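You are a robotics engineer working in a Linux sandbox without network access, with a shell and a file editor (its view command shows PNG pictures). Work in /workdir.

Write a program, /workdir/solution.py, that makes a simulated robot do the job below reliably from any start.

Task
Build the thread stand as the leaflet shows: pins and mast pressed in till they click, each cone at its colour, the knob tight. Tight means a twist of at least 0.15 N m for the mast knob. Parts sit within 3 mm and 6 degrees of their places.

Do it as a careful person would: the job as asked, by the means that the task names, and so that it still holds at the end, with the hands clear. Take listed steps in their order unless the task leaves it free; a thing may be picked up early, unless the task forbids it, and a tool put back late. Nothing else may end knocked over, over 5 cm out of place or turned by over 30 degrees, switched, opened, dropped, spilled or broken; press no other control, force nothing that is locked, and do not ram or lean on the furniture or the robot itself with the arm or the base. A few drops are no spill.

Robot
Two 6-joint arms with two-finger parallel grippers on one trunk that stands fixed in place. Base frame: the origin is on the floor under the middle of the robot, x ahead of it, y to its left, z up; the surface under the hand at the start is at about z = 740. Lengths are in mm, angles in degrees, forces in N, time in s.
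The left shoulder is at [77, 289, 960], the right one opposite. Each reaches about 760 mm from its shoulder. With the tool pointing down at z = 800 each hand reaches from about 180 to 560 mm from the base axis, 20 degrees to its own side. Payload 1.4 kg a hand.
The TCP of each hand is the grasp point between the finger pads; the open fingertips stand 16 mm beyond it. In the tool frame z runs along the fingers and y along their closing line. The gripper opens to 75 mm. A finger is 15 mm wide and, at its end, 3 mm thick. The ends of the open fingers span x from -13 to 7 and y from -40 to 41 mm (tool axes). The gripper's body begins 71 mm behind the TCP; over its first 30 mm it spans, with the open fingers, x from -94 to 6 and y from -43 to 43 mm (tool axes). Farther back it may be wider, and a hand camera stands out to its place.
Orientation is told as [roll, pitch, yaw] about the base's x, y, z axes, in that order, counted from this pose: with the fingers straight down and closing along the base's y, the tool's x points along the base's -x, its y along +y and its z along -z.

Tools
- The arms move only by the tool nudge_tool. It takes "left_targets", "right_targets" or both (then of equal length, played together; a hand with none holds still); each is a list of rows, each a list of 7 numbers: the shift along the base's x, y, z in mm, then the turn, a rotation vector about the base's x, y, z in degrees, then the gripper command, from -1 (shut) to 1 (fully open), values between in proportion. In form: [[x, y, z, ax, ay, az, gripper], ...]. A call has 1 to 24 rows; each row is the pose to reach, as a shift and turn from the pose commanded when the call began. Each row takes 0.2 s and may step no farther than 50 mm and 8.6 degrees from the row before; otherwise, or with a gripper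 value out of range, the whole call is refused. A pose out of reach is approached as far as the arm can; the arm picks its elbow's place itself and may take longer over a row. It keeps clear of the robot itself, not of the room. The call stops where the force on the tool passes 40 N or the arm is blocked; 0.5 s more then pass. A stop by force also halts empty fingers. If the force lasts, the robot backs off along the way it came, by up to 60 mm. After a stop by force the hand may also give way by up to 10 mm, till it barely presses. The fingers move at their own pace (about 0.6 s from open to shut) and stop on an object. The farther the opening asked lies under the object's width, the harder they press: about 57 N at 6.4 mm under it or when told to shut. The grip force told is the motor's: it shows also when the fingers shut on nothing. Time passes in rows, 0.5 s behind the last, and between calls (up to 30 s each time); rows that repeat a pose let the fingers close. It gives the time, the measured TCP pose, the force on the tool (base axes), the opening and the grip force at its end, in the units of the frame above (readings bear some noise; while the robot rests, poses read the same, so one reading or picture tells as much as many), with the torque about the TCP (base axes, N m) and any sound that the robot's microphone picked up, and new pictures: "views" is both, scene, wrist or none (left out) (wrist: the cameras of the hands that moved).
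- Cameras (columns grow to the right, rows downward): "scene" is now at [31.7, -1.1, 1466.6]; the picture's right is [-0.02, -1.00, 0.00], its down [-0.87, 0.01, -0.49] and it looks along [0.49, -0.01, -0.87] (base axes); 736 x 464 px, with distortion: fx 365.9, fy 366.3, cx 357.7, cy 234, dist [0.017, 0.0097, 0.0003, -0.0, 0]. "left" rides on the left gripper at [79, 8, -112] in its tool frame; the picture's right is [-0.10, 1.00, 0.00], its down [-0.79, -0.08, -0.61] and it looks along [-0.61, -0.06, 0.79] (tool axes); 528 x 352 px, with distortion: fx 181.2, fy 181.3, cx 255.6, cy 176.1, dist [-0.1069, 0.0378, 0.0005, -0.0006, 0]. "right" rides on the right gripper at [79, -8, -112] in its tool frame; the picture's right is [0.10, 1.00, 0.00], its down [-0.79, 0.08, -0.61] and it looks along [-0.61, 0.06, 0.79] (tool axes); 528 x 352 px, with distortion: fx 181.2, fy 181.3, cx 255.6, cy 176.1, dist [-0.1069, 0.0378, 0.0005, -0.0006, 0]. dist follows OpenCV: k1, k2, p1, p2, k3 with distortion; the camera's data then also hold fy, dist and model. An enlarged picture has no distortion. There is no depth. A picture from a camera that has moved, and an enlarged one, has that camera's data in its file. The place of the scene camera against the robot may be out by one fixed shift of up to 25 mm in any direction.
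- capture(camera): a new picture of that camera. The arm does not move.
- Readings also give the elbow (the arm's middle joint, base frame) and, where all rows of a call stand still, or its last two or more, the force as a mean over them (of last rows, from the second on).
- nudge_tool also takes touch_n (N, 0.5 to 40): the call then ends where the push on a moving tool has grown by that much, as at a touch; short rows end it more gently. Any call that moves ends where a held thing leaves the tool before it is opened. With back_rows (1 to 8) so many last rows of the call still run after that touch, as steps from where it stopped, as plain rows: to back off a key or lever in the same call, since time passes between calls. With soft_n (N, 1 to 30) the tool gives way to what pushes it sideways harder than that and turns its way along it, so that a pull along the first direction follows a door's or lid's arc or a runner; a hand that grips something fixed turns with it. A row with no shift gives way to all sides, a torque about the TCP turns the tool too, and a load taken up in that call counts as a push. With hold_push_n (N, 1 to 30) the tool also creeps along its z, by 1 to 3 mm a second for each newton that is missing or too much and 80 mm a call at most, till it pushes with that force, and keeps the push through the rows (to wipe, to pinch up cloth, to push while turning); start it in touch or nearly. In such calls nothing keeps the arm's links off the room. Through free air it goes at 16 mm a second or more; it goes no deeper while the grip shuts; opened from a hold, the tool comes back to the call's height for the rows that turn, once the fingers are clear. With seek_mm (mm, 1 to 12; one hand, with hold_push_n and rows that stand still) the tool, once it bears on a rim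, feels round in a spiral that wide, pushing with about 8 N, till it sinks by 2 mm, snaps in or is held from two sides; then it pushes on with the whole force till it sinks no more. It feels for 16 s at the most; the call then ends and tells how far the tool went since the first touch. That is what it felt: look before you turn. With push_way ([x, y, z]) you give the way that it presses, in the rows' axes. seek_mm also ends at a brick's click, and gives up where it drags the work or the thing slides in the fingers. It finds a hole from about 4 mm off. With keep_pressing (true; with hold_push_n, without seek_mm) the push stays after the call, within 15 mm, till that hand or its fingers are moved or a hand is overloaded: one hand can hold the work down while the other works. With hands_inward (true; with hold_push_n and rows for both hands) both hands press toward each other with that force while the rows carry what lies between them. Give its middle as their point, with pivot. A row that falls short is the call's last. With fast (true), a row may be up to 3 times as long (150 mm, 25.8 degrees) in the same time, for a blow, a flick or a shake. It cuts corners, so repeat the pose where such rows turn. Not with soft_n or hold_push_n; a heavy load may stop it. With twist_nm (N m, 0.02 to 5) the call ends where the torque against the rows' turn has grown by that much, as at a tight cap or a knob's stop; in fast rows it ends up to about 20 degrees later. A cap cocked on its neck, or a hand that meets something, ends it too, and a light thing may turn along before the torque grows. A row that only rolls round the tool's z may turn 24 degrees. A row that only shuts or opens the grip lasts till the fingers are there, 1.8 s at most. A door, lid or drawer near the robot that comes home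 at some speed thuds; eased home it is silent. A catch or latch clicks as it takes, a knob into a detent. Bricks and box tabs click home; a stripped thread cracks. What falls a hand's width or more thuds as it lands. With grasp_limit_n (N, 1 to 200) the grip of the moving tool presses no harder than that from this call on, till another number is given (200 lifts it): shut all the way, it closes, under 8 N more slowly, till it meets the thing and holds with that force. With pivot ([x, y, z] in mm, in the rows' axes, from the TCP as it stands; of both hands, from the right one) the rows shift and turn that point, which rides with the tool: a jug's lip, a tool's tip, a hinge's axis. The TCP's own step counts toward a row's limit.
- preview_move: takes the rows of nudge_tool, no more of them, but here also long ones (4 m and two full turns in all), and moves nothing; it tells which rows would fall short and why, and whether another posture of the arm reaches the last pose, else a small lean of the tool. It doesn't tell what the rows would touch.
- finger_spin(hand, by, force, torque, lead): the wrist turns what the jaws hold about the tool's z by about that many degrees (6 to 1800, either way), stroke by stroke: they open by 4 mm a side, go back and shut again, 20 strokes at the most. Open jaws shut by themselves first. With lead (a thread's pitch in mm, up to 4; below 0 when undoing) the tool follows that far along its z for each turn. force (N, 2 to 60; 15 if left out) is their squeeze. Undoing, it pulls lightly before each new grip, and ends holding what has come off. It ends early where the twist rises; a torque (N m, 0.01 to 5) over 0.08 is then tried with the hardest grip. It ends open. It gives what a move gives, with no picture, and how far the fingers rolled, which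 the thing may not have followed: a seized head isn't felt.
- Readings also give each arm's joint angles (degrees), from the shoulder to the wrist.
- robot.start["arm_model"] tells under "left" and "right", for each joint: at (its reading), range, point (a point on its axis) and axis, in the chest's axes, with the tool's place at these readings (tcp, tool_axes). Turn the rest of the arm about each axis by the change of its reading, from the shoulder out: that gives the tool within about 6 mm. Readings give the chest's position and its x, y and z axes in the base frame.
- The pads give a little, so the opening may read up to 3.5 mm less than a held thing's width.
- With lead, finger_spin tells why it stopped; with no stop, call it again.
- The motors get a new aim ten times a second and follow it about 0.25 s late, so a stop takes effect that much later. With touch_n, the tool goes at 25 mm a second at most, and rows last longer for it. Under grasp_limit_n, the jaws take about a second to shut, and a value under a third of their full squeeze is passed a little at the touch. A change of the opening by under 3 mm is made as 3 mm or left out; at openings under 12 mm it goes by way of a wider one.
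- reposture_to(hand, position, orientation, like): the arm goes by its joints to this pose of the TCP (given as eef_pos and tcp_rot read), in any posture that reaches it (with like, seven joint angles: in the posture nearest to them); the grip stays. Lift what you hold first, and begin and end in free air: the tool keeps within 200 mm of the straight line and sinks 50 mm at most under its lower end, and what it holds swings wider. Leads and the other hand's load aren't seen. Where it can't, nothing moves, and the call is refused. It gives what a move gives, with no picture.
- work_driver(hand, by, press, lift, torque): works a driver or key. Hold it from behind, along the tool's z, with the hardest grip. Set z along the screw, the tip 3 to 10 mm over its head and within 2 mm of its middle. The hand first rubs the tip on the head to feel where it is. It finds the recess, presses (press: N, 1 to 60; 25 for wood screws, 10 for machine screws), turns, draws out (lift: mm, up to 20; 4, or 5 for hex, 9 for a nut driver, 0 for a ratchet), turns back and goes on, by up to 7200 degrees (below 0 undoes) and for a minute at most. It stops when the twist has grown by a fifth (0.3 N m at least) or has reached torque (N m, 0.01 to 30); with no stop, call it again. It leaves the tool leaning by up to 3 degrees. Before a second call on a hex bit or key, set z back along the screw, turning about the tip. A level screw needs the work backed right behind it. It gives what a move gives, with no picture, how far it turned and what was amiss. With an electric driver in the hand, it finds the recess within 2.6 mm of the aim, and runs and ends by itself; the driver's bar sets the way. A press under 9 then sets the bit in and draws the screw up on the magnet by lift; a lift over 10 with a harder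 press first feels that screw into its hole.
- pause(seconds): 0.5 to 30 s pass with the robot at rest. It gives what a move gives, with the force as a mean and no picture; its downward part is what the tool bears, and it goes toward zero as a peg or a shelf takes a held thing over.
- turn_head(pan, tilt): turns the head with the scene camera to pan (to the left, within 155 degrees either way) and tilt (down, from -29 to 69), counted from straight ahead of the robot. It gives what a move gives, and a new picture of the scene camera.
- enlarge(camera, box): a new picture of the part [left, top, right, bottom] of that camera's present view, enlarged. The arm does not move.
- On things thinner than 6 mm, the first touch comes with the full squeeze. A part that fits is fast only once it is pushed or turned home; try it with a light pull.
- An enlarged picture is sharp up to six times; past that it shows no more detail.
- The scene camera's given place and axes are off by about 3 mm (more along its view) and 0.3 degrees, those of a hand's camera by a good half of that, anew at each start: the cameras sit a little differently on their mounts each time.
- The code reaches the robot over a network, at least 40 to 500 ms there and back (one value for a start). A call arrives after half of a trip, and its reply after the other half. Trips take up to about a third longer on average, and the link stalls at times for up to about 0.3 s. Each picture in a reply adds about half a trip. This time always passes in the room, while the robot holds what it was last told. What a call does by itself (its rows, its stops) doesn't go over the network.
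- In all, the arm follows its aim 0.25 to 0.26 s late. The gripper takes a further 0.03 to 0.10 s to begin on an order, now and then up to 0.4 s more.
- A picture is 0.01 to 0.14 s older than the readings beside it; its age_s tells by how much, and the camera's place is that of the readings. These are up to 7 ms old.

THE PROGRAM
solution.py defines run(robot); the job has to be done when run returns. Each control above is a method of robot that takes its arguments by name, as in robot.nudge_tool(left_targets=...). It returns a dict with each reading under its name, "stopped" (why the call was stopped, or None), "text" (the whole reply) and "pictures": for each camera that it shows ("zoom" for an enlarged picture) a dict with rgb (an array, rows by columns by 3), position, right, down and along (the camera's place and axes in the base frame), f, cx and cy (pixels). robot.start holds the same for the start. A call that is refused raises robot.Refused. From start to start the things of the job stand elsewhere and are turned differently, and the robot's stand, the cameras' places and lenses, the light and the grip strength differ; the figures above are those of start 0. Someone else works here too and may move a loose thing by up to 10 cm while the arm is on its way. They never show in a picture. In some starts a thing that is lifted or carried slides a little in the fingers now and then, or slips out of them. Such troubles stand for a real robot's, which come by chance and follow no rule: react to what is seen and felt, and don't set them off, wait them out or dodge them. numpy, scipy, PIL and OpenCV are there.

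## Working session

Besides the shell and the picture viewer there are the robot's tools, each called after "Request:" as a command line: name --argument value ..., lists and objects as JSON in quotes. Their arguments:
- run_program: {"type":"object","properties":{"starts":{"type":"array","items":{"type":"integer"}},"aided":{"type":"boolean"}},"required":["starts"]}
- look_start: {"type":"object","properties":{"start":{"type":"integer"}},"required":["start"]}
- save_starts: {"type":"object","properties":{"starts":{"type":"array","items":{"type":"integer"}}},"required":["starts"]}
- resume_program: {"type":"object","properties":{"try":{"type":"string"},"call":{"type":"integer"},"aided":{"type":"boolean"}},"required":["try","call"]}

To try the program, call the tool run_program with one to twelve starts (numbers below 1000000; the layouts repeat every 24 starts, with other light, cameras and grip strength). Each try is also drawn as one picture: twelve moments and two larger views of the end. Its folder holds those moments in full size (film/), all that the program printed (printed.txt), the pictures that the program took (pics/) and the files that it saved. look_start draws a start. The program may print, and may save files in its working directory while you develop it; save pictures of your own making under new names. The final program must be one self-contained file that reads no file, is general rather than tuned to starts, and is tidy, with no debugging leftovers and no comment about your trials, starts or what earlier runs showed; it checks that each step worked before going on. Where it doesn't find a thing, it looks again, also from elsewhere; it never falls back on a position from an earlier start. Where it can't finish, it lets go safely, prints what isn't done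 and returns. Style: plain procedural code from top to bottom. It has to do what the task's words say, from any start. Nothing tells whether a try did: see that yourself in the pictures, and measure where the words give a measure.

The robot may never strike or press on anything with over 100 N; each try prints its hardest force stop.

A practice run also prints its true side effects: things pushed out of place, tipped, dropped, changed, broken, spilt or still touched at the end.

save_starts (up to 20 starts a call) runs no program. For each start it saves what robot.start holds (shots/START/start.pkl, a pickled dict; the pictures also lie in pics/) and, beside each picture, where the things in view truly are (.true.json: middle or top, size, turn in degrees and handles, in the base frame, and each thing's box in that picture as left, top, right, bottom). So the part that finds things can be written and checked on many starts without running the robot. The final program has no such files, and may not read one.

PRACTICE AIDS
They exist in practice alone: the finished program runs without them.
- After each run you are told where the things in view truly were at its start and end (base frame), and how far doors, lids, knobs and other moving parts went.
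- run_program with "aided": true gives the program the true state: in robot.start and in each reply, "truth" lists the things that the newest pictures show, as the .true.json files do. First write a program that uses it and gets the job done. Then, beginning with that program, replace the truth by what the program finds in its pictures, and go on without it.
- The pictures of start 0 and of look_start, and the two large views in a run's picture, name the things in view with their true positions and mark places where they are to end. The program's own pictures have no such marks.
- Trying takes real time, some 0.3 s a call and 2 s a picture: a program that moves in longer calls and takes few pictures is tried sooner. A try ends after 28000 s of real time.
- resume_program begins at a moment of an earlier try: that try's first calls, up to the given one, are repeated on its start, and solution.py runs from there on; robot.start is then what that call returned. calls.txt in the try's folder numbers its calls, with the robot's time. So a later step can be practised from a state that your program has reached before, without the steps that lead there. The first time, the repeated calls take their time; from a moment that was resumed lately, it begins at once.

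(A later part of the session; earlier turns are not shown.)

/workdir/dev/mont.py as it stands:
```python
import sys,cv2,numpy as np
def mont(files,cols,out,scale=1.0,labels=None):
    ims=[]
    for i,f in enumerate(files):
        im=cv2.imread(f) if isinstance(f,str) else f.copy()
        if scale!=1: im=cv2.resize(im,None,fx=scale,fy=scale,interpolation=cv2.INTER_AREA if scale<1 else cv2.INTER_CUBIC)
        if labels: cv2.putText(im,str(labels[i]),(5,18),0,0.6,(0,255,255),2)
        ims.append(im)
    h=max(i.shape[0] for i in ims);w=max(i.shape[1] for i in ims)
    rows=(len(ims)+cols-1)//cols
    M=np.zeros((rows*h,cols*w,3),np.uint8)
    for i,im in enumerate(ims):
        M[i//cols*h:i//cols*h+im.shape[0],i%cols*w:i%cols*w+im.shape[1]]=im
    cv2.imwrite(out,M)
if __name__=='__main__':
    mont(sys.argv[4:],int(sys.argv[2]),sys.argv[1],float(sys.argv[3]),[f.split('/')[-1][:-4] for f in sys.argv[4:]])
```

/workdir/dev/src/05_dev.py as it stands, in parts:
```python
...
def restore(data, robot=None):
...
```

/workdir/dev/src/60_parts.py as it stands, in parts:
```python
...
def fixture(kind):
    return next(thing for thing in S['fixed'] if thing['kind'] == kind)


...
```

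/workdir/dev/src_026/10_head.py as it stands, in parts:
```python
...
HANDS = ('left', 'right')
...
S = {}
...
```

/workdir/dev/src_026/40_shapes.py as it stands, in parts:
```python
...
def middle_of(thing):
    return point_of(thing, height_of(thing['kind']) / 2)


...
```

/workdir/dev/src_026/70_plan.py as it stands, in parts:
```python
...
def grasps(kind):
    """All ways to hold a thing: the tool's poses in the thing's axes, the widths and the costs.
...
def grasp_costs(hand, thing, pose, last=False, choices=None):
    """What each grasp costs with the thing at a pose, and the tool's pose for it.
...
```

```bash
cd /workdir/runs; for s in 4 7 10 13 1 5 8 14 15; do echo "=== $s"; grep -E "TEST DROP|PLAN|TROUBLE|HUNT|STOPPED|DONE|found (pin|mast|mirror)|inspect" 028_start$s/log.txt | sed -n '/TEST DROP mast/,$p' | sed -E 's/ grip \[.*//; s/==== //' | cut -c1-120 | grep -v "found .* 0.0$" | grep -v "TROUBLE test" | head -14; done; F=""; for s in 4 7 10 13; do cp $(ls 028_start$s/*_survey.jpg | tail -1) /tmp/s$s.jpg; F="$F /tmp/s$s.jpg"; done; python3 ../dev/mont.py /tmp/a.png 2 1 $F
```

```text
=== 4
[327 506s] TEST DROP mast [-2.5  1.2 67.3]
[334 517s] say inspect mast 0.05 0.11 [-1.2 -0.8  0.1 -0.1  0.4 -0.1] False
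[334 517s] found mirror 0.64 [ 23.  11. -13.] [ 0.7 -0.7  0. ]
[335 517s] say inspect mirror 0.45 0.43 [ 0.9  0.8  0.1  0.   0.  -1.2] False
[335 517s] found mirror 0.54 [ 20.  15. -13.] [ 0.7 -0.7  0. ]
[335 517s] say HUNT mast
[350 649s] found mirror 0.71 [ 125. -105.  -11.] [-0.6  0.8  0. ]
[351 649s] found mirror 0.71 [ 17.  31. -11.] [ 0.6 -0.8 -0. ]
[353 707s] say HUNT mirror
[356 712s] found mirror 0.69 [ 17.  27. -11.] [ 0.6 -0.8 -0. ]
[357 712s] found mirror 0.68 [ 19.  31. -13.] [ 0.6 -0.8 -0. ]
[359 772s] STOPPED a mast is out of reach
=== 7
[552 735s] TEST DROP mast [-184.  -256.7   73.5]
[558 742s] say inspect mast -0.05 0.05 [-0.4 -0.5  0.  -0.5  0.5  0.1] False
[558 742s] found mirror 0.65 [  83. -370.  -13.] [ 0.  1. -0.]
[559 742s] say inspect mirror 0.35 0.38 [ 1.6 -0.6  0.  -0.  -0.  -0.1] False
[559 742s] say HUNT mast
[571 816s] found mirror 0.85 [  93. -202.  -11.] [-0. -1. -0.]
[572 816s] found mirror 0.58 [317. -82. -24.] [-0.9 -0.4 -0. ]
[575 838s] found mirror 0.77 [ 149. -149.  -24.] [ 0.1  1.  -0. ]
[576 838s] found mirror 0.63 [ 145. -148.  -24.] [0.1 1.  0. ]
[578 897s] say HUNT mirror
[581 902s] found mirror 0.83 [ 149. -149.  -24.] [ 0.1  1.  -0. ]
[582 902s] found mirror 0.74 [ 148. -148.  -24.] [ 0.1  1.  -0. ]
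[584 951s] STOPPED a mast is out of reach
=== 10
[258 552s] TEST DROP mast [ -43.9 -195.8   46.5]
[265 564s] say inspect mast -0.04 0.05 [-0.3 -0.4 -0.  -0.2  0.2  0.1] False
[265 564s] say HUNT mast
[272 597s] found mirror 0.91 [ 159. -257.  -24.] [ 0.  1. -0.]
[273 597s] found mirror 0.83 [ 156. -257.  -24.] [ 0.  1. -0.]
[275 634s] say HUNT mirror
[279 641s] found mirror 0.9 [ 158. -256.  -24.] [ 0.  1. -0.]
[280 641s] found mirror 0.63 [ 158. -167.  -24.] [ 0.  1. -0.]
[283 685s] STOPPED a mast is out of reach
=== 13
[240 471s] TEST DROP mast [-159.6 -301.5  102.2]
[247 483s] say inspect mast -0.05 0.09 [-0.4 -0.3  0.   0.1  0.1  0.3] False
[247 483s] say HUNT mast
[250 502s] found mirror 0.53 [-251. -371.  -24.] [ 1. -0. -0.]
[251 502s] found mirror 0.55 [-247. -371.  -24.] [ 1. -0.  0.]
[266 551s] found mirror 0.66 [ 174. -226.  -24.] [-0.1  1.  -0. ]
[274 603s] found mirror 0.63 [-60.  27. -11.] [ 0. -1.  0.]
[278 625s] found mirror 0.77 [ 164. -126.  -24.] [-0.1  1.   0. ]
[288 680s] found mirror 0.61 [402. 214. -22.] [-1.  -0.1  0. ]
[291 694s] say HUNT mast
[309 763s] found mirror 0.61 [159. -66. -24.] [ 0.1 -1.   0. ]
[317 824s] found mirror 0.58 [-60.  27. -11.] [ 0. -1.  0.]
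[321 844s] found mirror 0.76 [ 164. -126.  -24.] [-0.1  1.   0. ]
[331 900s] found mirror 0.57 [370. 211. -22.] [-1.  -0.1  0. ]
=== 1
[281 524s] TEST DROP mast [ -46.9 -175.8  114.1]
[287 532s] say inspect mast -0.02 0.1 [ 0.8  0.4  0.  -0.1 -0.  -0.2] False
[287 532s] found mirror 1.08 [ -48. -187.    7.] [0.5 0.9 0. ]
[288 532s] say inspect mirror 1.01 0.85 [ 0.3  0.3  0.   0.   0.1 -0.1] False
[288 532s] found mirror 1.22 [ -48. -188.    7.] [ 0.5  0.9 -0. ]
[288 532s] PLAN mirror right 32.52 from [ -48. -188.    7.] LYING to [-168.  196.  -11.] VIA
[294 602s] say TROUBLE the hand met something on its way down to the mast
[299 611s] say inspect mirror 0.99 0.82 [-1.2  1.1 -0.  -0.  -0.  -0.7] False
[299 611s] found mirror 1.18 [ -48. -188.    7.] [0.5 0.9 0. ]
[299 611s] PLAN mirror right 33.84 from [ -48. -188.    7.] LYING to [-168.  196.  -11.] VIA
[329 690s] say inspect mirror 0.62 0.66 [-2.1  0.7  0.   0.   0.   0.1] False
[329 690s] found mirror 1.03 [-178.  210.  -11.] [ 0.5 -0.9  0. ]
[329 690s] PLAN mirror right 16.82 from [-178.  210.  -11.] LYING to [  0.   0. -12.] last
[382 788s] say inspect mast 0.84 0.88 [-0.2 -0.   0.1  0.1  0.2 -0.1] True
=== 5
[198 318s] TEST DROP mast [-168.6 -295.7  104.6]
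[204 325s] say inspect mast -0.07 0.05 [ 0.1  0.1 -0.   0.2 -0.2  0. ] False
[204 325s] found mirror 1.21 [  -5. -297.  -13.] [-1. -0. -0.]
[204 325s] PLAN mirror right 33.3 from [  -5. -297.  -13.] LYING to [-129. -292.  -13.] VIA
[225 363s] say inspect mirror 0.58 0.64 [ 0.  -0.   0.   0.  -0.  -0.2] False
[225 363s] found mirror 1.02 [-202. -162.  -13.] [ 0.5 -0.9  0. ]
[225 363s] PLAN mirror right 20.12 from [-202. -162.  -13.] LYING to [  0.   0. -12.] last
[252 404s] say TROUBLE the mast does not go into its place
[266 424s] say inspect mirror 0.79 0.8 [ 0.3  0.2  0.1  0.   0.1 -0.5] False
[266 424s] found mirror 0.98 [-203. -162.  -13.] [ 0.5 -0.9  0. ]
[266 424s] PLAN mirror right 21.34 from [-203. -162.  -13.] LYING to [  0.   0. -12.] last
[299 481s] say inspect mast 0.94 0.91 [-0.3  0.   0.1 -0.   0.1 -0.3] True
[299 481s] say DONE mast [-0.3  0.   0.1]
=== 8
[222 376s] TEST DROP mast [ -61.8 -193.9   47.3]
[228 384s] say inspect mast -0.01 0.05 [-1.5 -1.2  0.  -0.4  0.5  0.1] False
[228 384s] found mirror 0.99 [ -58. -186.  -11.] [ 1. -0.  0.]
[229 384s] say inspect mirror 0.81 0.74 [-1.6 -0.   0.3  0.   0.2  0. ] False
[229 384s] found mirror 1.04 [ -61. -186.  -11.] [ 1. -0.  0.]
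[229 384s] PLAN mirror right 33.05 from [ -61. -186.  -11.] LYING to [-144.  -67.  -11.] VIA
[251 454s] say inspect mirror 0.62 0.56 [-3.3  0.8  0.1  0.1 -0.  -0.2] False
[251 454s] found mirror 0.83 [-148.  -65.  -11.] [ 0.5 -0.9  0. ]
[251 454s] PLAN mirror right 17.46 from [-148.  -65.  -11.] LYING to [  0.   0. -12.] last
[265 485s] say TROUBLE the right hand was stopped on its way: stopped in row 6 (right hand): the held thing left the too
[270 491s] say inspect mirror 0.15 0.15 [ 1.3  0.3  0.   0.  -0.  -1.2] False
[270 491s] found mirror 0.85 [-125.  -83.  -11.] [ 0.5 -0.9  0. ]
[270 491s] PLAN mirror right 19.09 from [-125.  -83.  -11.] LYING to [  0.   0. -12.] last
[309 556s] say inspect mast 1.02 0.87 [-0.2  0.1  0.1 -0.   0.1  0.3] True
=== 14
[250 446s] TEST DROP mast [ -43.9 -192.    51.6]
[257 456s] say inspect mast 0.08 0.13 [ 0.2 -0.1 -0.2  0.1 -0.5  0.4] False
[257 456s] say HUNT mast
[270 515s] found mirror 0.68 [ -43. -210.  -11.] [ 0.5 -0.9  0. ]
[298 596s] found mirror 1.18 [ -44. -209.  -11.] [ 0.5 -0.9  0. ]
[299 596s] say inspect mirror 0.92 0.82 [ 0.7 -0.5 -0.1 -0.1 -0.  -0.1] False
[299 596s] PLAN mirror right 19.9 from [ -43. -210.  -11.] LYING to [  0.   0. -12.] last
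[333 680s] say inspect mast 0.95 0.88 [-0.4  0.   0.1 -0.   0.2 -0.1] True
[333 680s] say DONE mast [-0.4  0.   0.1]
=== 15
[290 485s] TEST DROP mast [ -45.2 -172.9  116.6]
[296 493s] say inspect mast 0.02 0.07 [-0.1 -0.   0.  -0.   0.  -0. ] False
[296 493s] found mirror 1.27 [ -46. -186.  -11.] [1.  0.1 0. ]
[297 493s] say inspect mirror 0.93 0.77 [-0.5 -0.  -0.1  0.1 -0.1  0. ] False
[297 493s] found mirror 1.16 [ -48. -186.  -11.] [1.  0.1 0. ]
[297 493s] PLAN mirror right 32.01 from [ -48. -186.  -11.] LYING to [-167.  197.  -11.] VIA
[321 570s] say inspect mirror 0.92 0.84 [ 0.4 -0.4  0.   0.  -0.1  0.1] False
[321 570s] PLAN mirror right 16.77 from [-167.  197.  -11.] LYING to [  0.   0. -12.] last
[364 652s] say inspect mast 0.94 0.83 [-0.1  0.1  0.1  0.1  0.1 -0.1] True
[364 652s] say DONE mast [-0.1  0.1  0.1]
```

View /tmp/a.png

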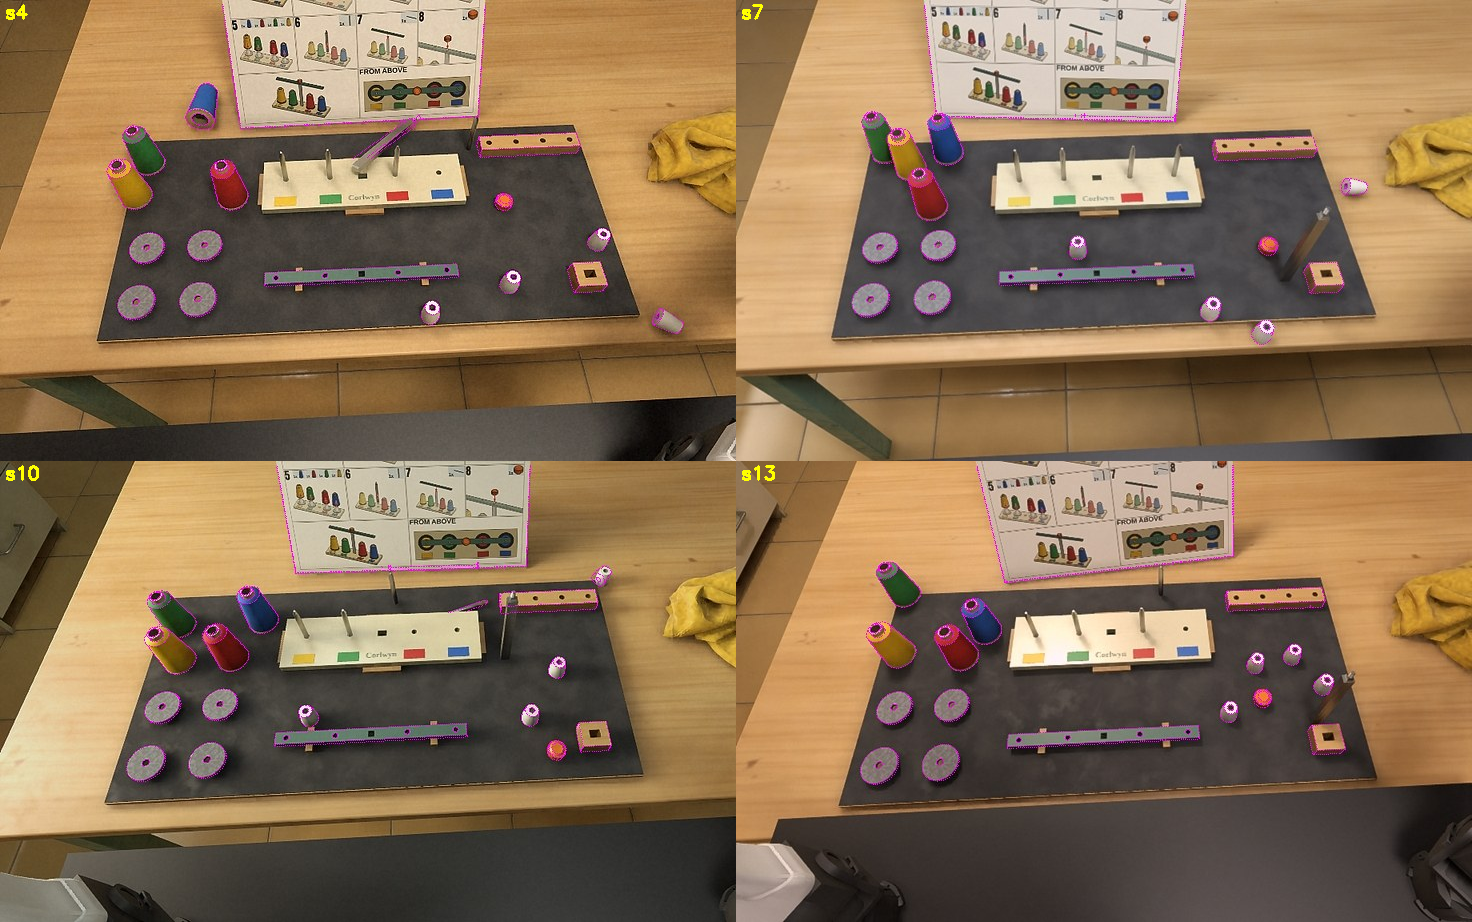

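```bash
cd /workdir/dev; cat > g1.py <<'E'
from off import *
import off
off.note=lambda *a:None
for s in (1,5,8,10,14):
    run=f'/workdir/runs/028_start{s}/'; n=int([l for l in open(run+'log.txt') if 'STOPPED' in l][0][1:].split()[0])
    f=[x for x in sorted(glob.glob(run+'*_survey.pkl')) if int(os.path.basename(x)[:4])<=n][-1]; restore(f)
    for t in S['parts']:
        if t['kind']=='pin' and not t['done'] and t['pose'] is not None:
            print(s,'base',S['base'][0][:2],'mid',(middle_of(t)-S['base'][0]).round(),t['pose'][1][:,2],'leaflet',(fixture('leaflet')['pose'][0]-S['base'][0]).round())
            allf=S['fixed'][:]
            for spare in (7,4,2.5):
                off.SPARE=spare; o=[]
                for drop in (None,'leaflet','cleats','base','mat','rack'):
                    S['fixed']=[x for x in allf if x['kind']!=drop]
                    o.append(f"{drop}:"+'/'.join('%.0f'%(grasp_costs(h,t,t['pose'])[0]+grasps('pin')[2]).min() for h in HANDS))
                S['fixed']=allf
                print('   spare',spare,*o)
E
python3 g1.py
```

```text
1 base [477.5 -85.1] mid [136. -34. -25.] [-0.1  1.   0. ] leaflet [149. -74. -28.]
   spare 7 None:inf/inf leaflet:inf/inf cleats:inf/inf base:inf/inf mat:inf/inf rack:inf/inf
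   spare 4 None:inf/inf leaflet:inf/inf cleats:inf/inf base:inf/inf mat:inf/inf rack:inf/inf
   spare 2.5 None:inf/inf leaflet:inf/inf cleats:inf/inf base:inf/inf mat:inf/inf rack:inf/inf
5 base [544.4   2.1] mid [26. 30.  4.] [-1.  0. -0.] leaflet [158. -38. -28.]
   spare 7 None:inf/inf leaflet:inf/inf cleats:inf/inf base:12/12 mat:inf/inf rack:inf/inf
   spare 4 None:inf/inf leaflet:inf/inf cleats:inf/inf base:9/9 mat:inf/inf rack:inf/inf
   spare 2.5 None:inf/inf leaflet:inf/inf cleats:inf/inf base:8/7 mat:inf/inf rack:inf/inf
8 base [540.2 -81.8] mid [ 127. -104.  -25.] [-0.1  1.   0. ] leaflet [137. -41. -28.]
   spare 7 None:inf/inf leaflet:inf/inf cleats:inf/inf base:inf/inf mat:inf/inf rack:inf/inf
   spare 4 None:inf/inf leaflet:inf/inf cleats:inf/inf base:inf/inf mat:inf/inf rack:inf/inf
   spare 2.5 None:inf/inf leaflet:inf/inf cleats:inf/inf base:inf/inf mat:inf/inf rack:inf/inf
8 base [540.2 -81.8] mid [ 85.  39. -14.] [-1. -0. -0.] leaflet [137. -41. -28.]
   spare 7 None:inf/inf leaflet:inf/inf cleats:inf/inf base:inf/inf mat:7/3 rack:inf/inf
   spare 4 None:inf/inf leaflet:inf/inf cleats:inf/inf base:inf/inf mat:5/3 rack:inf/inf
   spare 2.5 None:inf/inf leaflet:inf/inf cleats:inf/inf base:inf/inf mat:5/3 rack:inf/inf
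10 base [481.  104.4] mid [ 56. 372. -14.] [-1. -0.  0.] leaflet [154. -44. -28.]
   spare 7 None:inf/inf leaflet:inf/inf cleats:inf/inf base:inf/inf mat:inf/inf rack:inf/inf
   spare 4 None:19/inf leaflet:19/inf cleats:19/inf base:19/inf mat:18/inf rack:19/inf
   spare 2.5 None:17/inf leaflet:17/inf cleats:17/inf base:17/inf mat:16/inf rack:17/inf
10 base [481.  104.4] mid [  50. -139.  -14.] [ 0.4 -0.9  0. ] leaflet [154. -44. -28.]
   spare 7 None:inf/inf leaflet:inf/inf cleats:inf/inf base:inf/inf mat:inf/inf rack:inf/inf
   spare 4 None:inf/inf leaflet:inf/inf cleats:inf/inf base:inf/inf mat:inf/inf rack:inf/inf
   spare 2.5 None:inf/inf leaflet:inf/inf cleats:inf/inf base:inf/inf mat:inf/inf rack:inf/inf
14 base [493.   98.4] mid [  77. -164.  -14.] [-0.1  1.   0. ] leaflet [175. -33. -28.]
   spare 7 None:inf/inf leaflet:inf/inf cleats:inf/inf base:inf/inf mat:7/7 rack:inf/inf
   spare 4 None:inf/inf leaflet:inf/inf cleats:inf/inf base:inf/inf mat:9/9 rack:inf/inf
   spare 2.5 None:inf/inf leaflet:inf/inf cleats:inf/inf base:inf/inf mat:11/11 rack:inf/inf
14 base [493.   98.4] mid [  79. -163.  -14.] [ 0.2 -1.   0. ] leaflet [175. -33. -28.]
   spare 7 None:inf/inf leaflet:inf/inf cleats:inf/inf base:inf/inf mat:9/8 rack:inf/inf
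   spare 4 None:inf/inf leaflet:inf/inf cleats:inf/inf base:inf/inf mat:12/11 rack:inf/inf
   spare 2.5 None:inf/inf leaflet:inf/inf cleats:inf/inf base:inf/inf mat:14/14 rack:inf/inf
```

```bash
cd /workdir/runs; for s in 1 4 7 10 13 14 15; do echo "=== $s"; awk '/PLAN/{p=/LYING/} p' 028_start$s/log.txt | grep -E "PLAN|shut|TROUBLE|SAYS|take |WOUND" | sed -E 's/==== PLAN //; s/ cpu.*//; s/stopped in row/row/; s/the commanded pose is now the measured one//; s/the push on the tool grew by/push/' | cut -c1-215 | grep -v "heard: snap" | head -16; done
```

```text
=== 1
[178 332s] mirror right 50.24 from [ 2. 87.  4.] LYING to [-123. -196.  -14.] VIA grip [-12.7  -0.   61.5] tilt 0 margin 8 J [ 46.  70.  39.  68.  89. -79.] > tilt 0 margin 142 J [ -7.  39. 103.  35.  88.  25.]
[182 344s] take mirror [ 0.6 -0.7 -1.1  0.7  0.6 -1. ] 0.68 ev 0.95 w 22.8
[190 358s] shut right at [444.7  50.2 783.5] miss [ 1.1 -0.4 -1.7 -0.1 -0.5 -0.2] F [0.0, 2.4, 9.4] T [-0.14, 0.11, -0.04] w 6.8 g 53.3
[206 384s] mirror right 29.0 from [-125. -195.  -14.] LYING to [  0. -52.  -8.] VIA grip [-13.8  -0.   67.5] tilt 15 margin 84 J [-10.  52.  82.  56.  83.  23.] > tilt 75 margin 82 J [  2.  33. 136. -54.  34. -22.]
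[209 394s] take mirror [-0.2  0.2 -1.  -0.4 -0.7  0.2] 0.67 ev 0.98 w 22.8
[213 402s] shut right at [ 410.3 -315.3  768.2] miss [ 0.  -0.5 -0.4 -0.1  0.2 -0.2] F [0.2, -0.7, 3.2] T [-0.06, 0.01, 0.01] w 6.8 g 53.1
[288 532s] mirror right 32.52 from [ -48. -188.    7.] LYING to [-168.  196.  -11.] VIA grip [ 0.  11.  77.5] tilt 0 margin 79 J [ 16.  49.  80.  49.  88. -44.] > tilt 0 margin 37 J [ 43.  47.  88.  42.  88. 106.]
[291 594s] take mirror [ 0.6  1.   2.2 -0.6  0.8  0.1] 0.85 ev 0.89 w 24.1
[293 599s]   SAYS nudge_tool row 6 (right hand): the force on the tool changed by as much as was asked; the commanded pose now lies on the row's line, as far along as the tool got | 
[294 601s]   SAYS nudge_tool row 3 (right hand): the force on the tool changed by as much as was asked; the commanded pose now lies on the row's line, as far along as the tool got | 
[294 602s] say TROUBLE the hand met something on its way down to the mast
[299 611s] mirror right 33.84 from [ -48. -188.    7.] LYING to [-168.  196.  -11.] VIA grip [  0.   12.3 106.5] tilt 23 margin 124 J [ 12.  39.  96.  27.  71. -45.] > tilt 23 margin 19 J [ 48.  50.  81.  53. 110. 1
[302 644s] take mirror [-0.1  0.2 -0.2  0.3 -0.1 -0. ] 0.87 ev 0.91 w 24.1
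[307 656s] shut right at [ 479.7 -179.8  787.4] miss [ 0.1 -0.2 -1.3  0.  -0.8 -0.2] F [2.7, 0.2, -0.6] T [-0.04, 0.05, 0.01] w 9.2 g 53.4
[329 690s] mirror right 16.82 from [-178.  210.  -11.] LYING to [  0.   0. -12.] last grip [  0.   11.  116.5] tilt 37 margin 113 J [ 38.  45.  93.  34.  51. -78.] > tilt 52 margin 52 J [  5.  42.  95.  33.  36. 101
[333 712s] take mirror [ 0.   0.2 -0.1 -1.   0.8  0.1] 0.9 ev 0.94 w 25.2
=== 4
[136 186s] mirror left 49.41 from [-8. 92.  4.] LYING to [-112.   80.  -14.] VIA grip [-12.8   0.   70.2] tilt 8 margin 31 J [ 24.  61.  56.  59.  86. -34.] > tilt 8 margin 99 J [ 29.  47.  88.  44.  84. -57.]
[139 198s] take mirror [ 5.4  0.2 -6.8  8.9  5.  -0.4] 0.83 ev 0.91 w 22.1
[141 201s]   SAYS nudge_tool row 4 (left hand): the force on the tool changed by as much as was asked; the commanded pose now lies on the row's line, as far along as the tool got | 
[142 202s]   SAYS nudge_tool row 4 (left hand): the force on the tool changed by as much as was asked; the commanded pose now lies on the row's line, as far along as the tool got | 
[142 204s] say TROUBLE the hand met something on its way down to the pin
[186 280s] mirror left 58.06 from [-1. 89.  4.] LYING to [-112.   80.  -14.] VIA grip [-12.8   0.   60.2] tilt 8 margin 16 J [ 25.  66.  46.  64.  86. -34.] > tilt 8 margin 95 J [ 30.  48.  86.  45.  84. -56.]
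[189 288s] take mirror [ 0.7 -0.5  0.2 -0.6 -0.3  0.1] 0.93 ev 0.95 w 22.1
[193 293s]   SAYS nudge_tool row 3 (left hand): the force on the tool changed by as much as was asked; the commanded pose now lies on the row's line, as far along as the tool got | 
[193 294s] say TROUBLE the hand met something on its way down to the pin
[198 302s] mirror left 62.74 from [-0. 89.  4.] LYING to [-112.   80.  -14.] VIA grip [-12.8  -0.   70.2] tilt 8 margin 24 J [ 24.  63.  51.  61.  86. -34.] > tilt 8 margin 99 J [ 29.  47.  88.  44.  84. -57.]
[201 313s] take mirror [ 0.  -0.3  0.1 -0.5 -0.3 -0. ] 0.88 ev 0.95 w 22.1
[204 317s]   SAYS nudge_tool row 5 (left hand): the force on the tool changed by as much as was asked; the commanded pose now lies on the row's line, as far along as the tool got | 
[205 318s]   SAYS nudge_tool row 3 (left hand): the force on the tool changed by as much as was asked; the commanded pose now lies on the row's line, as far along as the tool got | 
[207 322s] shut left at [501.1 120.2 785. ] miss [ 3.7  0.2  0.2 -0.3 -0.5  0.6] F [6.3, 0.8, 7.5] T [-0.37, 0.51, 0.17] w 6.9 g 54.5
[218 333s]   SAYS nudge_tool row 2 (left hand): the force on the tool changed by as much as was asked; the commanded pose now lies on the row's line, as far along as the tool got | 
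[225 345s] mirror left 27.86 from [-114.   80.  -14.] LYING to [  -1. -122.   -8.] VIA grip [-13.8  -0.   67.5] tilt 15 margin 30 J [ 16.  42. 103.  34.  76. 108.] > tilt 75 margin 94 J [ 43.  59.  86. -38.  88.   3
=== 7
[187 253s] mirror left 15.71 from [-13. 109.   4.] LYING to [  0.  52. -12.] last grip [-7.   1.9 78.7] tilt 40 margin 165 J [ 18.  38. 109.  -9.  75. -40.] > tilt 52 margin 21 J [  46.   66.   58.   32.  141. -111.
[191 266s] take mirror [-0.4 -0.7  0.7 -0.4 -0.2  0. ] 0.8 ev 0.81 w 22.5
[197 275s] shut left at [533.6 120.7 780.1] miss [-0.2 -1.3  0.3  0.   0.1 -0.2] F [0.0, 0.6, 1.8] T [-0.01, 0.03, 0.01] w 6.4 g 50.4
[333 403s] say TROUBLE the pin does not go into its place
[348 423s] mirror left 18.66 from [ 3. 83.  4.] LYING to [  0.  52. -12.] last grip [-9.7  2.6 77.9] tilt 47 margin 164 J [ 30.  38. 114. -23.  99. -11.] > tilt 45 margin 25 J [  45.   66.   53.   41.  134. -109.]
[352 437s] take mirror [-0.4 -0.7  0.8 -0.2 -0.3 -1.5] 0.94 ev 0.78 w 22.5
[356 444s] shut left at [526.1  70.3 783.9] miss [ 1.4 -1.2  1.1 -0.9 -0.7  0.3] F [1.3, -1.8, 0.1] T [0.05, 0.03, 0.02] w 6.4 g 50.0
[442 571s] mirror right 47.22 from [-18. 114.   4.] LYING to [ -81. -227.  -14.] VIA grip [-11.    6.3  68.5] tilt 30 margin 16 J [39. 71. 45. 35. 94. 97.] > tilt 0 margin 83 J [ 7. 51. 81. 49. 90. 67.]
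[446 583s] take mirror [ 0.4 -0.1 -0.   0.4  0.3  0.5] 0.74 ev 0.82 w 23.0
[451 591s] shut right at [528.5 115.8 782.8] miss [-1.   0.6 -1.4  0.2  0.2 -0.1] F [-3.1, -2.1, 0.2] T [0.04, 0.01, 0.04] w 6.9 g 50.0
[472 625s] mirror right 28.75 from [ -85. -227.  -14.] LYING to [  -1. -122.   -8.] VIA grip [-13.8   0.   67.5] tilt 15 margin 71 J [ 24.  47.  94.  40. 105. -94.] > tilt 75 margin 88 J [ 14.  42. 123. -59.  89.  -
[476 637s] take mirror [ 0.5  1.7  1.8 -1.8 -0.9  1.2] 0.62 ev 0.8 w 22.8
[484 648s] shut right at [ 469.5 -220.5  769. ] miss [-0.8 -0.7  1.1 -0.3 -0.4  0.1] F [-2.0, 0.0, -0.4] T [0.02, -0.01, -0.01] w 6.7 g 49.6
=== 10
[165 303s] mirror left 28.67 from [115.  41. -14.] LYING to [   0. -122.   -8.] VIA grip [-13.8   0.   67.5] tilt 15 margin 10 J [ 31.  72.  41.  62. 104. -93.] > tilt 75 margin 63 J [ 33.  39. 130. -67.  78.  -1.]
[169 315s] take mirror [0. 0. 0. 0. 0. 0.] 0.3 ev 0.31 w 21.6
[169 315s] say TROUBLE the pin is not where it was
=== 13
=== 14
[299 596s] mirror right 19.9 from [ -43. -210.  -11.] LYING to [  0.   0. -12.] last grip [ 0.  14.  81.2] tilt 30 margin 39 J [ 2. 66. 61. 66. 62. 62.] > tilt 60 margin 72 J [ 33.  52.  77.   8.  42. -38.]
[302 632s] take mirror [-0.  -1.   2.7  1.   0.4  0. ] 0.97 ev 1.0 w 24.2
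[306 641s] shut right at [ 488.4 -184.3  773.9] miss [ 0.6 -0.3  0.8 -0.1  0.2  0.1] F [-4.3, -0.3, 0.8] T [-0.14, -0.14, -0.04] w 9.4 g 60.2
=== 15
[127 205s] mirror left 62.95 from [26. 63.  4.] LYING to [-112.  -40.  -14.] VIA grip [-12.8  -0.   48.2] tilt 8 margin 6 J [ 34.  70.  37.  64.  84. -19.] > tilt 8 margin 30 J [ 51.  63.  56.  53.  83. -34.]
[131 222s] take mirror [ 0.1 -0.5  0.5 -1.6 -1.   0.2] 0.85 ev 0.73 w 22.1
[139 235s] shut left at [485.8   2.7 784.7] miss [-0.3 -0.7  0.4 -0.7 -0.4  0.1] F [3.6, -2.2, 5.4] T [0.09, 0.11, -0.01] w 6.5 g 57.1
[206 326s] mirror right 28.75 from [-114.  -41.  -14.] LYING to [ -0. -52.  -8.] VIA grip [-13.8   0.   67.5] tilt 15 margin 63 J [ 46.  57.  73.  61. 102. -43.] > tilt 75 margin 59 J [  9.  34. 141. -67.  56. -11.]
[210 340s] take mirror [ 0.5 -0.6 -4.8  5.7 -0.1 -0.2] 0.67 ev 0.89 w 22.8
[214 348s] shut right at [373.3 -75.8 770. ] miss [ 0.4  0.3 -0.3 -0.5 -0.2  0.1] F [-0.5, 0.1, 3.0] T [0.07, -0.01, 0.03] w 6.5 g 57.3
[297 493s] mirror right 32.01 from [ -48. -186.  -11.] LYING to [-167.  197.  -11.] VIA grip [  0.   12.7 136.2] tilt 15 margin 27 J [ 4. 64. 53. 48. 92. -0.] > tilt 15 margin 49 J [ 42.  49.  82.  51. 107. 102.]
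[300 536s] take mirror [-0.4 -0.2  2.1 -1.2  1.  -0. ] 0.99 ev 0.99 w 24.1
[305 547s] shut right at [ 573.9 -278.   770.6] miss [ 0.2 -0.1  0.3 -0.1  0.2 -0.2] F [-1.7, -0.2, 0.2] T [-0.01, -0.02, -0.02] w 9.2 g 57.2
[321 570s] mirror right 16.77 from [-167.  197.  -11.] LYING to [  0.   0. -12.] last grip [  0.   11.  116.5] tilt 37 margin 97 J [ 36.  48.  86.  42.  54. -83.] > tilt 52 margin 54 J [  7.  45.  90.  37.  40. 100.
[325 590s] take mirror [ 0.6  0.8  0.6 -1.7  2.4 -0.3] 0.85 ev 0.95 w 25.2
[330 600s] shut right at [378.2  -4.5 771.1] miss [ 0.3 -0.6  1.  -0.  -0.2  0.1] F [0.2, 0.4, 2.0] T [-0.08, -0.07, -0.05] w 8.8 g 57.1
```

```bash
cd /workdir; ls dev/src; wc -l dev/src/*; ls runs | tail -12; cat dev/build.sh
```

```text
05_dev.py
10_head.py
20_arms.py
30_cameras.py
40_shapes.py
50_base.py
60_parts.py
70_plan.py
80_handling.py
85_survey.py
88_knob.py
90_job.py
   100 dev/src/05_dev.py
   112 dev/src/10_head.py
   208 dev/src/20_arms.py
   166 dev/src/30_cameras.py
   242 dev/src/40_shapes.py
   194 dev/src/50_base.py
   400 dev/src/60_parts.py
   166 dev/src/70_plan.py
   451 dev/src/80_handling.py
   111 dev/src/85_survey.py
   178 dev/src/88_knob.py
   166 dev/src/90_job.py
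  2494 total
026_start66
026_start70
027_start57
028_start1
028_start10
028_start13
028_start14
028_start15
028_start4
028_start5
028_start7
028_start8
#!/bin/bash
# build.sh main.py : dev build;  build.sh final : clean build
cd /workdir/dev
if [ "$1" = final ]; then cat src/[1-9]*.py | grep -v '#DEV' > ../solution.py
else cat src/10_head.py src/05_dev.py $(ls src/[2-9]*.py) "$@" > ../solution.py; fi
python3 -m py_compile ../solution.py; rm -rf ../__pycache__
```

```bash
cd /workdir/dev/src; cat 10_head.py 20_arms.py
```

```text
"""Builds the thread stand of the leaflet with two soft arms.

Everything is measured in pictures.  The head camera finds the base and the parts; the hand cameras
find the base again and so tell where the hands truly are, which the motors' readings do not.
Lengths are in mm, angles in degrees.
"""
import contextlib
import functools
import itertools

import cv2
import numpy as np
from scipy.linalg import block_diag
from scipy.ndimage import gaussian_filter1d

UP = np.array([0., 0., 1.])
EYE3 = np.eye(3)
DOWN = np.diag([-1., 1., -1.])
HANDS = ('left', 'right')

# Heights of the table, the mat on it and the top of the stand's base.
TABLE, MAT, DECK = 740., 751., 769.
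PIN_HOLES = (122., 52., -52., -122.)

# The state of a run: the robot, its last reading, both arms and all that has been found.
S = {}


class Trouble(Exception):
    """A step did not work out."""


# ---------------------------------------------------------------- geometry

def turn(vector):
    return cv2.Rodrigues(np.radians(np.asarray(vector, float)))[0]


def turn_of(matrix):
    return np.degrees(cv2.Rodrigues(np.asarray(matrix, float))[0].ravel())


def length(vector):
    return float(np.linalg.norm(vector))


def unit(vector):
    return vector / max(length(vector), 1e-9)


def heading(vector):
    return float(np.degrees(np.arctan2(vector[1], vector[0])))


def wrapped(angle, period=360.):
    return (angle + period / 2) % period - period / 2


def about_z(angle):
    return turn([0, 0, angle])


def leaning(yaw, tilt):
    """The tool pointing down, its tip swung outward by tilt toward the direction yaw."""
    return about_z(yaw) @ turn([0, -tilt, 0]) @ DOWN


def swing(start, end):
    """The shortest turn that brings one direction onto another."""
    axis = np.cross(start, end)
    return turn(unit(axis) * np.degrees(np.arctan2(length(axis), start @ end)))


def compose(a, b):
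    """A pose is a place and three axes; both may be stacks of many."""
    return a[0] + (a[1] @ np.asarray(b[0], float)[..., None])[..., 0], a[1] @ b[1]


def inverse(a):
    back = np.swapaxes(a[1], -1, -2)
    return -(back @ a[0][..., None])[..., 0], back


def stacked(poses):
    return np.array([pose[0] for pose in poses]), np.array([pose[1] for pose in poses])


def raised(pose, height):
    return pose[0] + height * UP, pose[1]


def shifted(pose, shift):
    return pose[0] + shift, pose[1]


def between(a, b, share):
    return a[0] + share * (b[0] - a[0]), turn(share * turn_of(b[1] @ a[1].T)) @ a[1]


def difference(a, b):
    """The shift and the turn that lead from pose b to pose a."""
    return np.r_[a[0] - b[0], turn_of(a[1] @ b[1].T)]


def displaced(pose, step):
    return pose[0] + step[:3], turn(step[3:]) @ pose[1]


def jacobian(function, x, step=1e-3):
    value = function(x)
    return value, np.stack([(function(x + step * e) - value) / step for e in np.eye(len(x))], -1)


# ---------------------------------------------------------------- the arms

UPPER_ARM, FOREARM, FOREARM_BEND, WRIST = 264., 252.24, 13.76, 74.
TCP_FROM_WRIST = np.array([44., 0., 166.3])
JOINT_LOW = np.array([-140., -80., 2., -88., 2., -118.])
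JOINT_HIGH = np.array([140., 115., 175., 88., 178., 118.])
JOINT_PLAY = np.array([.05, .27, .12, .52, .52, .55])

# Spread of the errors of a reading: six joint offsets, a shift, the camera's mount (shift and turn)
# and a remainder (shift and turn) that holds only near the present posture.
ERROR_SPREAD = np.array([.6, .6, .6, 3, 3, 3, 15, 15, 15, .4, .4, .4, .3, .3, .3, .7, .7, .7, .17, .17, .17])

# What play in the joints or a load can add to that remainder.
SLACK = np.r_[np.zeros(15), 3, 3, 3, .8, .8, .8]


def side_of(hand):
    return 1. if hand == 'right' else -1.


def other(hand):
    return 'left' if hand == 'right' else 'right'


def shoulder(hand):
    return S[hand]['shoulder']


def joints(hand, pose):
    """The joint angles for a read pose, and how far the arm is stretched between shoulder and wrist."""
    side = side_of(hand)
    x, y, z = np.moveaxis(pose[0] - pose[1] @ TCP_FROM_WRIST - shoulder(hand), -1, 0)
    azimuth = np.arctan2(y, x)
    ahead, left, up = np.moveaxis(pose[1], (-2, -1), (0, 1))
    outward = np.cos(azimuth) * ahead + np.sin(azimuth) * left
    across = np.cos(azimuth) * left - np.sin(azimuth) * ahead
    sway = -np.arcsin(np.clip(across[2], -1, 1))
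    pitch = np.arctan2(outward[2], up[2]) % (2 * np.pi)
    roll = np.arctan2(across[0], across[1])
    out, high = np.hypot(x, y) - 20 - WRIST * np.sin(pitch), z - WRIST * np.cos(pitch)
    stretch = np.hypot(out, high)
    bend = np.arccos(np.clip((stretch ** 2 - UPPER_ARM ** 2 - FOREARM ** 2) / (2 * UPPER_ARM * FOREARM), -1, 1))
    lift = np.arctan2(out, high) - np.arctan2(FOREARM * np.sin(bend), UPPER_ARM + FOREARM * np.cos(bend))
    elbow = bend + np.radians(FOREARM_BEND)
    angles = [side * azimuth, lift, elbow, pitch - lift - elbow, np.pi / 2 + side * sway, side * roll]
    return np.degrees(np.stack(angles, -1)), stretch


def forward(hand, angles):
    side = side_of(hand)
    slopes = np.radians([angles[1], angles[1] + angles[2] - FOREARM_BEND, angles[1:4].sum()])
    links = np.array([UPPER_ARM, FOREARM, WRIST])
    plane = about_z(side * angles[0])
    axes = plane @ turn([0, angles[1:4].sum(), 0]) @ turn([side * (angles[4] - 90), 0, 0]) @ about_z(side * angles[5])
    wrist = shoulder(hand) + plane @ [20 + links @ np.sin(slopes), 0, links @ np.cos(slopes)]
    return wrist + axes @ TCP_FROM_WRIST, axes


def true_of(hand, read, errors=None):
    """Where the tool truly is at a read pose."""
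    e = S[hand]['errors'] if errors is None else errors
    place, axes = forward(hand, joints(hand, read)[0] + e[:6])
    return displaced((place + e[6:9] + axes @ e[9:12], axes @ turn(e[12:15])), e[15:])


def joints_for(hand, true):
    """The joint readings at which the tool truly has a pose, and the arm's stretch there."""
    e = S[hand]['errors']
    place, axes = displaced(true, -e[15:])
    axes = axes @ turn(-e[12:15])
    angles, stretch = joints(hand, (place - e[6:9] - axes @ e[9:12], axes))
    return angles - e[:6], stretch


def reach_margin(hand, true):
    """What is left to the arm's limits at a pose, in mm of stretch or thirds of a degree."""
    angles, stretch = joints_for(hand, true)
    angular = 3 * np.minimum(angles - JOINT_LOW, JOINT_HIGH - angles).min(-1)
    return np.minimum(np.minimum(512 - stretch, stretch - 170), angular)


def reading(hand):
    roll, pitch, yaw = S['reading'][hand + '_tcp_rot']
    axes = about_z(yaw) @ turn([0, pitch, 0]) @ turn([roll, 0, 0]) @ DOWN
    return np.array(S['reading'][hand + '_eef_pos'], float), axes


def tool(hand):
    return true_of(hand, reading(hand))


def opening(hand):
    return float(S['reading'][hand + '_gripper_width'])


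def start_arms():
    for hand in HANDS:
        start = S['robot'].start
        picture = start['pictures'][hand]
        read = reading(hand)
        axis = np.array(start['chest position'], float) + start['arm_model'][hand]['point'][0]
        S[hand] = dict(
            shoulder=np.array([axis[0], axis[1], start['chest position'][2]]), command=read, grip=1., holds=None,
            lost=False, errors=np.zeros(21), doubt=np.diag(ERROR_SPREAD ** 2), checked_at=None, lens=picture,
            mount=compose(inverse(read), camera_pose(picture)))


def read_angles(hand):
    return joints(hand, reading(hand))[0]


def send(hand, reads, grips=None, views='none', **options):
    """Plays read poses, 24 rows to a call, till something stops the hand; returns the last reply."""
    arm = S[hand]
    grips = [arm['grip']] * len(reads) if grips is None else grips
    for first in range(0, len(reads), 24):
        last = min(first + 24, len(reads)) - 1
        rows = [[float(v) for v in (*difference(reads[k], arm['command']), grips[k])] for k in range(first, last + 1)]
        S['reading'] = reply = S['robot'].nudge_tool(**{hand + '_targets': rows}, views=views, **options)
        S['heard'] += reply['text'].partition('heard:')[2].partition('\n')[0]
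        arm['command'], arm['grip'] = reads[last], grips[last]
        if reply['stopped'] or 'out of reach' in reply['text']:
            arm['command'] = reading(hand)
            arm['lost'] = arm['lost'] or 'left the tool' in (reply['stopped'] or '')
            break
    return reply


def rows_to(start, end, shift=48., angle=8.3):
    step = difference(end, start)
    count = int(np.ceil(max(length(step[:3]) / shift, length(step[3:]) / angle, 1e-6)))
    return [between(start, end, (k + 1) / count) for k in range(count)]


def drive(hand, postures, rest=1, **options):
    """Commands one set of joint angles after the other, and repeats the last."""
    reads = [S[hand]['command']]
    for angles in postures:
        reads += rows_to(reads[-1], forward(hand, angles))
    return send(hand, reads[1:] + reads[-1:] * rest, **options)


def move(hand, *poses, shift=38., **options):
    """Moves through true poses, with a little more for the joints' friction; returns why it stopped."""
    path = [tool(hand)]
    for pose in poses:
        path += rows_to(path[-1], pose, shift, 7.)
    angles = joints_for(hand, stacked(path))[0]
    return drive(hand, angles[1:] + JOINT_PLAY * np.clip(np.diff(angles, axis=0) / .1, -1, 1), **options)['stopped']


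def anchor(hand):
    """In free air the command cannot lie farther off than the joints' friction allows; returns the rest, taken as sag."""
    angles = read_angles(hand)
    lead = joints(hand, S[hand]['command'])[0] - angles
    allowed = np.clip(lead, -JOINT_PLAY, JOINT_PLAY)
    S[hand]['command'] = forward(hand, angles + allowed)
    return lead - allowed


def is_hindered():
    """Whether the last move fell short of a pose out of reach, or had the forearm leaning on something."""
    return any(words in S['reading']['text'] for words in ('out of reach', 'leant on'))


def miss_of(hand, goal, point):
    """The way from a point of the tool to where a pose would have it."""
    return compose(goal, (point, EYE3))[0] - compose(tool(hand), (point, EYE3))[0]


def joint_slopes(hand, angles, point):
    """How a point of the tool moves with each joint, in mm a degree."""
    return jacobian(lambda a: compose(forward(hand, a), (point, EYE3))[0], angles)[1]


def settle(hand, goal, within=1., point=(0, 0, 0), along=UP, tries=12):
    """Creeps up to a true pose till a point of the tool is near a line through its place, or the tool touches.

    The wrist's joints stick too much for small steps, so these are left to the first three.
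    Where the arm stays behind by more than it can sag, something is in its way and the push is taken back.
    """
    behind = np.zeros(6)
    for attempt in range(tries):
        behind += anchor(hand)
        angles, miss = read_angles(hand), miss_of(hand, goal, point)
        slopes = joint_slopes(hand, angles, point)
        if length(slopes @ behind) > 18:
            note('say', 'WOUND UP', behind, slopes @ behind)  #DEV
            drive(hand, [angles - behind], rest=2)
            anchor(hand)
            break
        askew = length(difference(goal, tool(hand))[3:]) > 1.2 + attempt / 10
        if length(miss - miss[2] * along) < within + attempt / 15 and abs(miss[2]) < 1.5 + attempt / 10 and not askew:
            break
        way = joints_for(hand, goal)[0] - angles if askew else np.r_[.8 * np.linalg.solve(slopes[:, :3], miss), 0, 0, 0]
        target = angles + way + JOINT_PLAY * np.clip(way / .1, -1, 1)
        if drive(hand, [target], rest=2, touch_n=10)['stopped'] or is_hindered():
            break
    note('settle', hand, attempt, miss - miss[2] * along, miss[2], difference(goal, tool(hand))[3:])  #DEV


def grip_for(width):
    return float(np.clip(width / 37.5 - 1, -1, 1))


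def set_opening(hand, width, **options):
    return send(hand, [S[hand]['command']] * 2, [grip_for(width)] * 2, **options)
```

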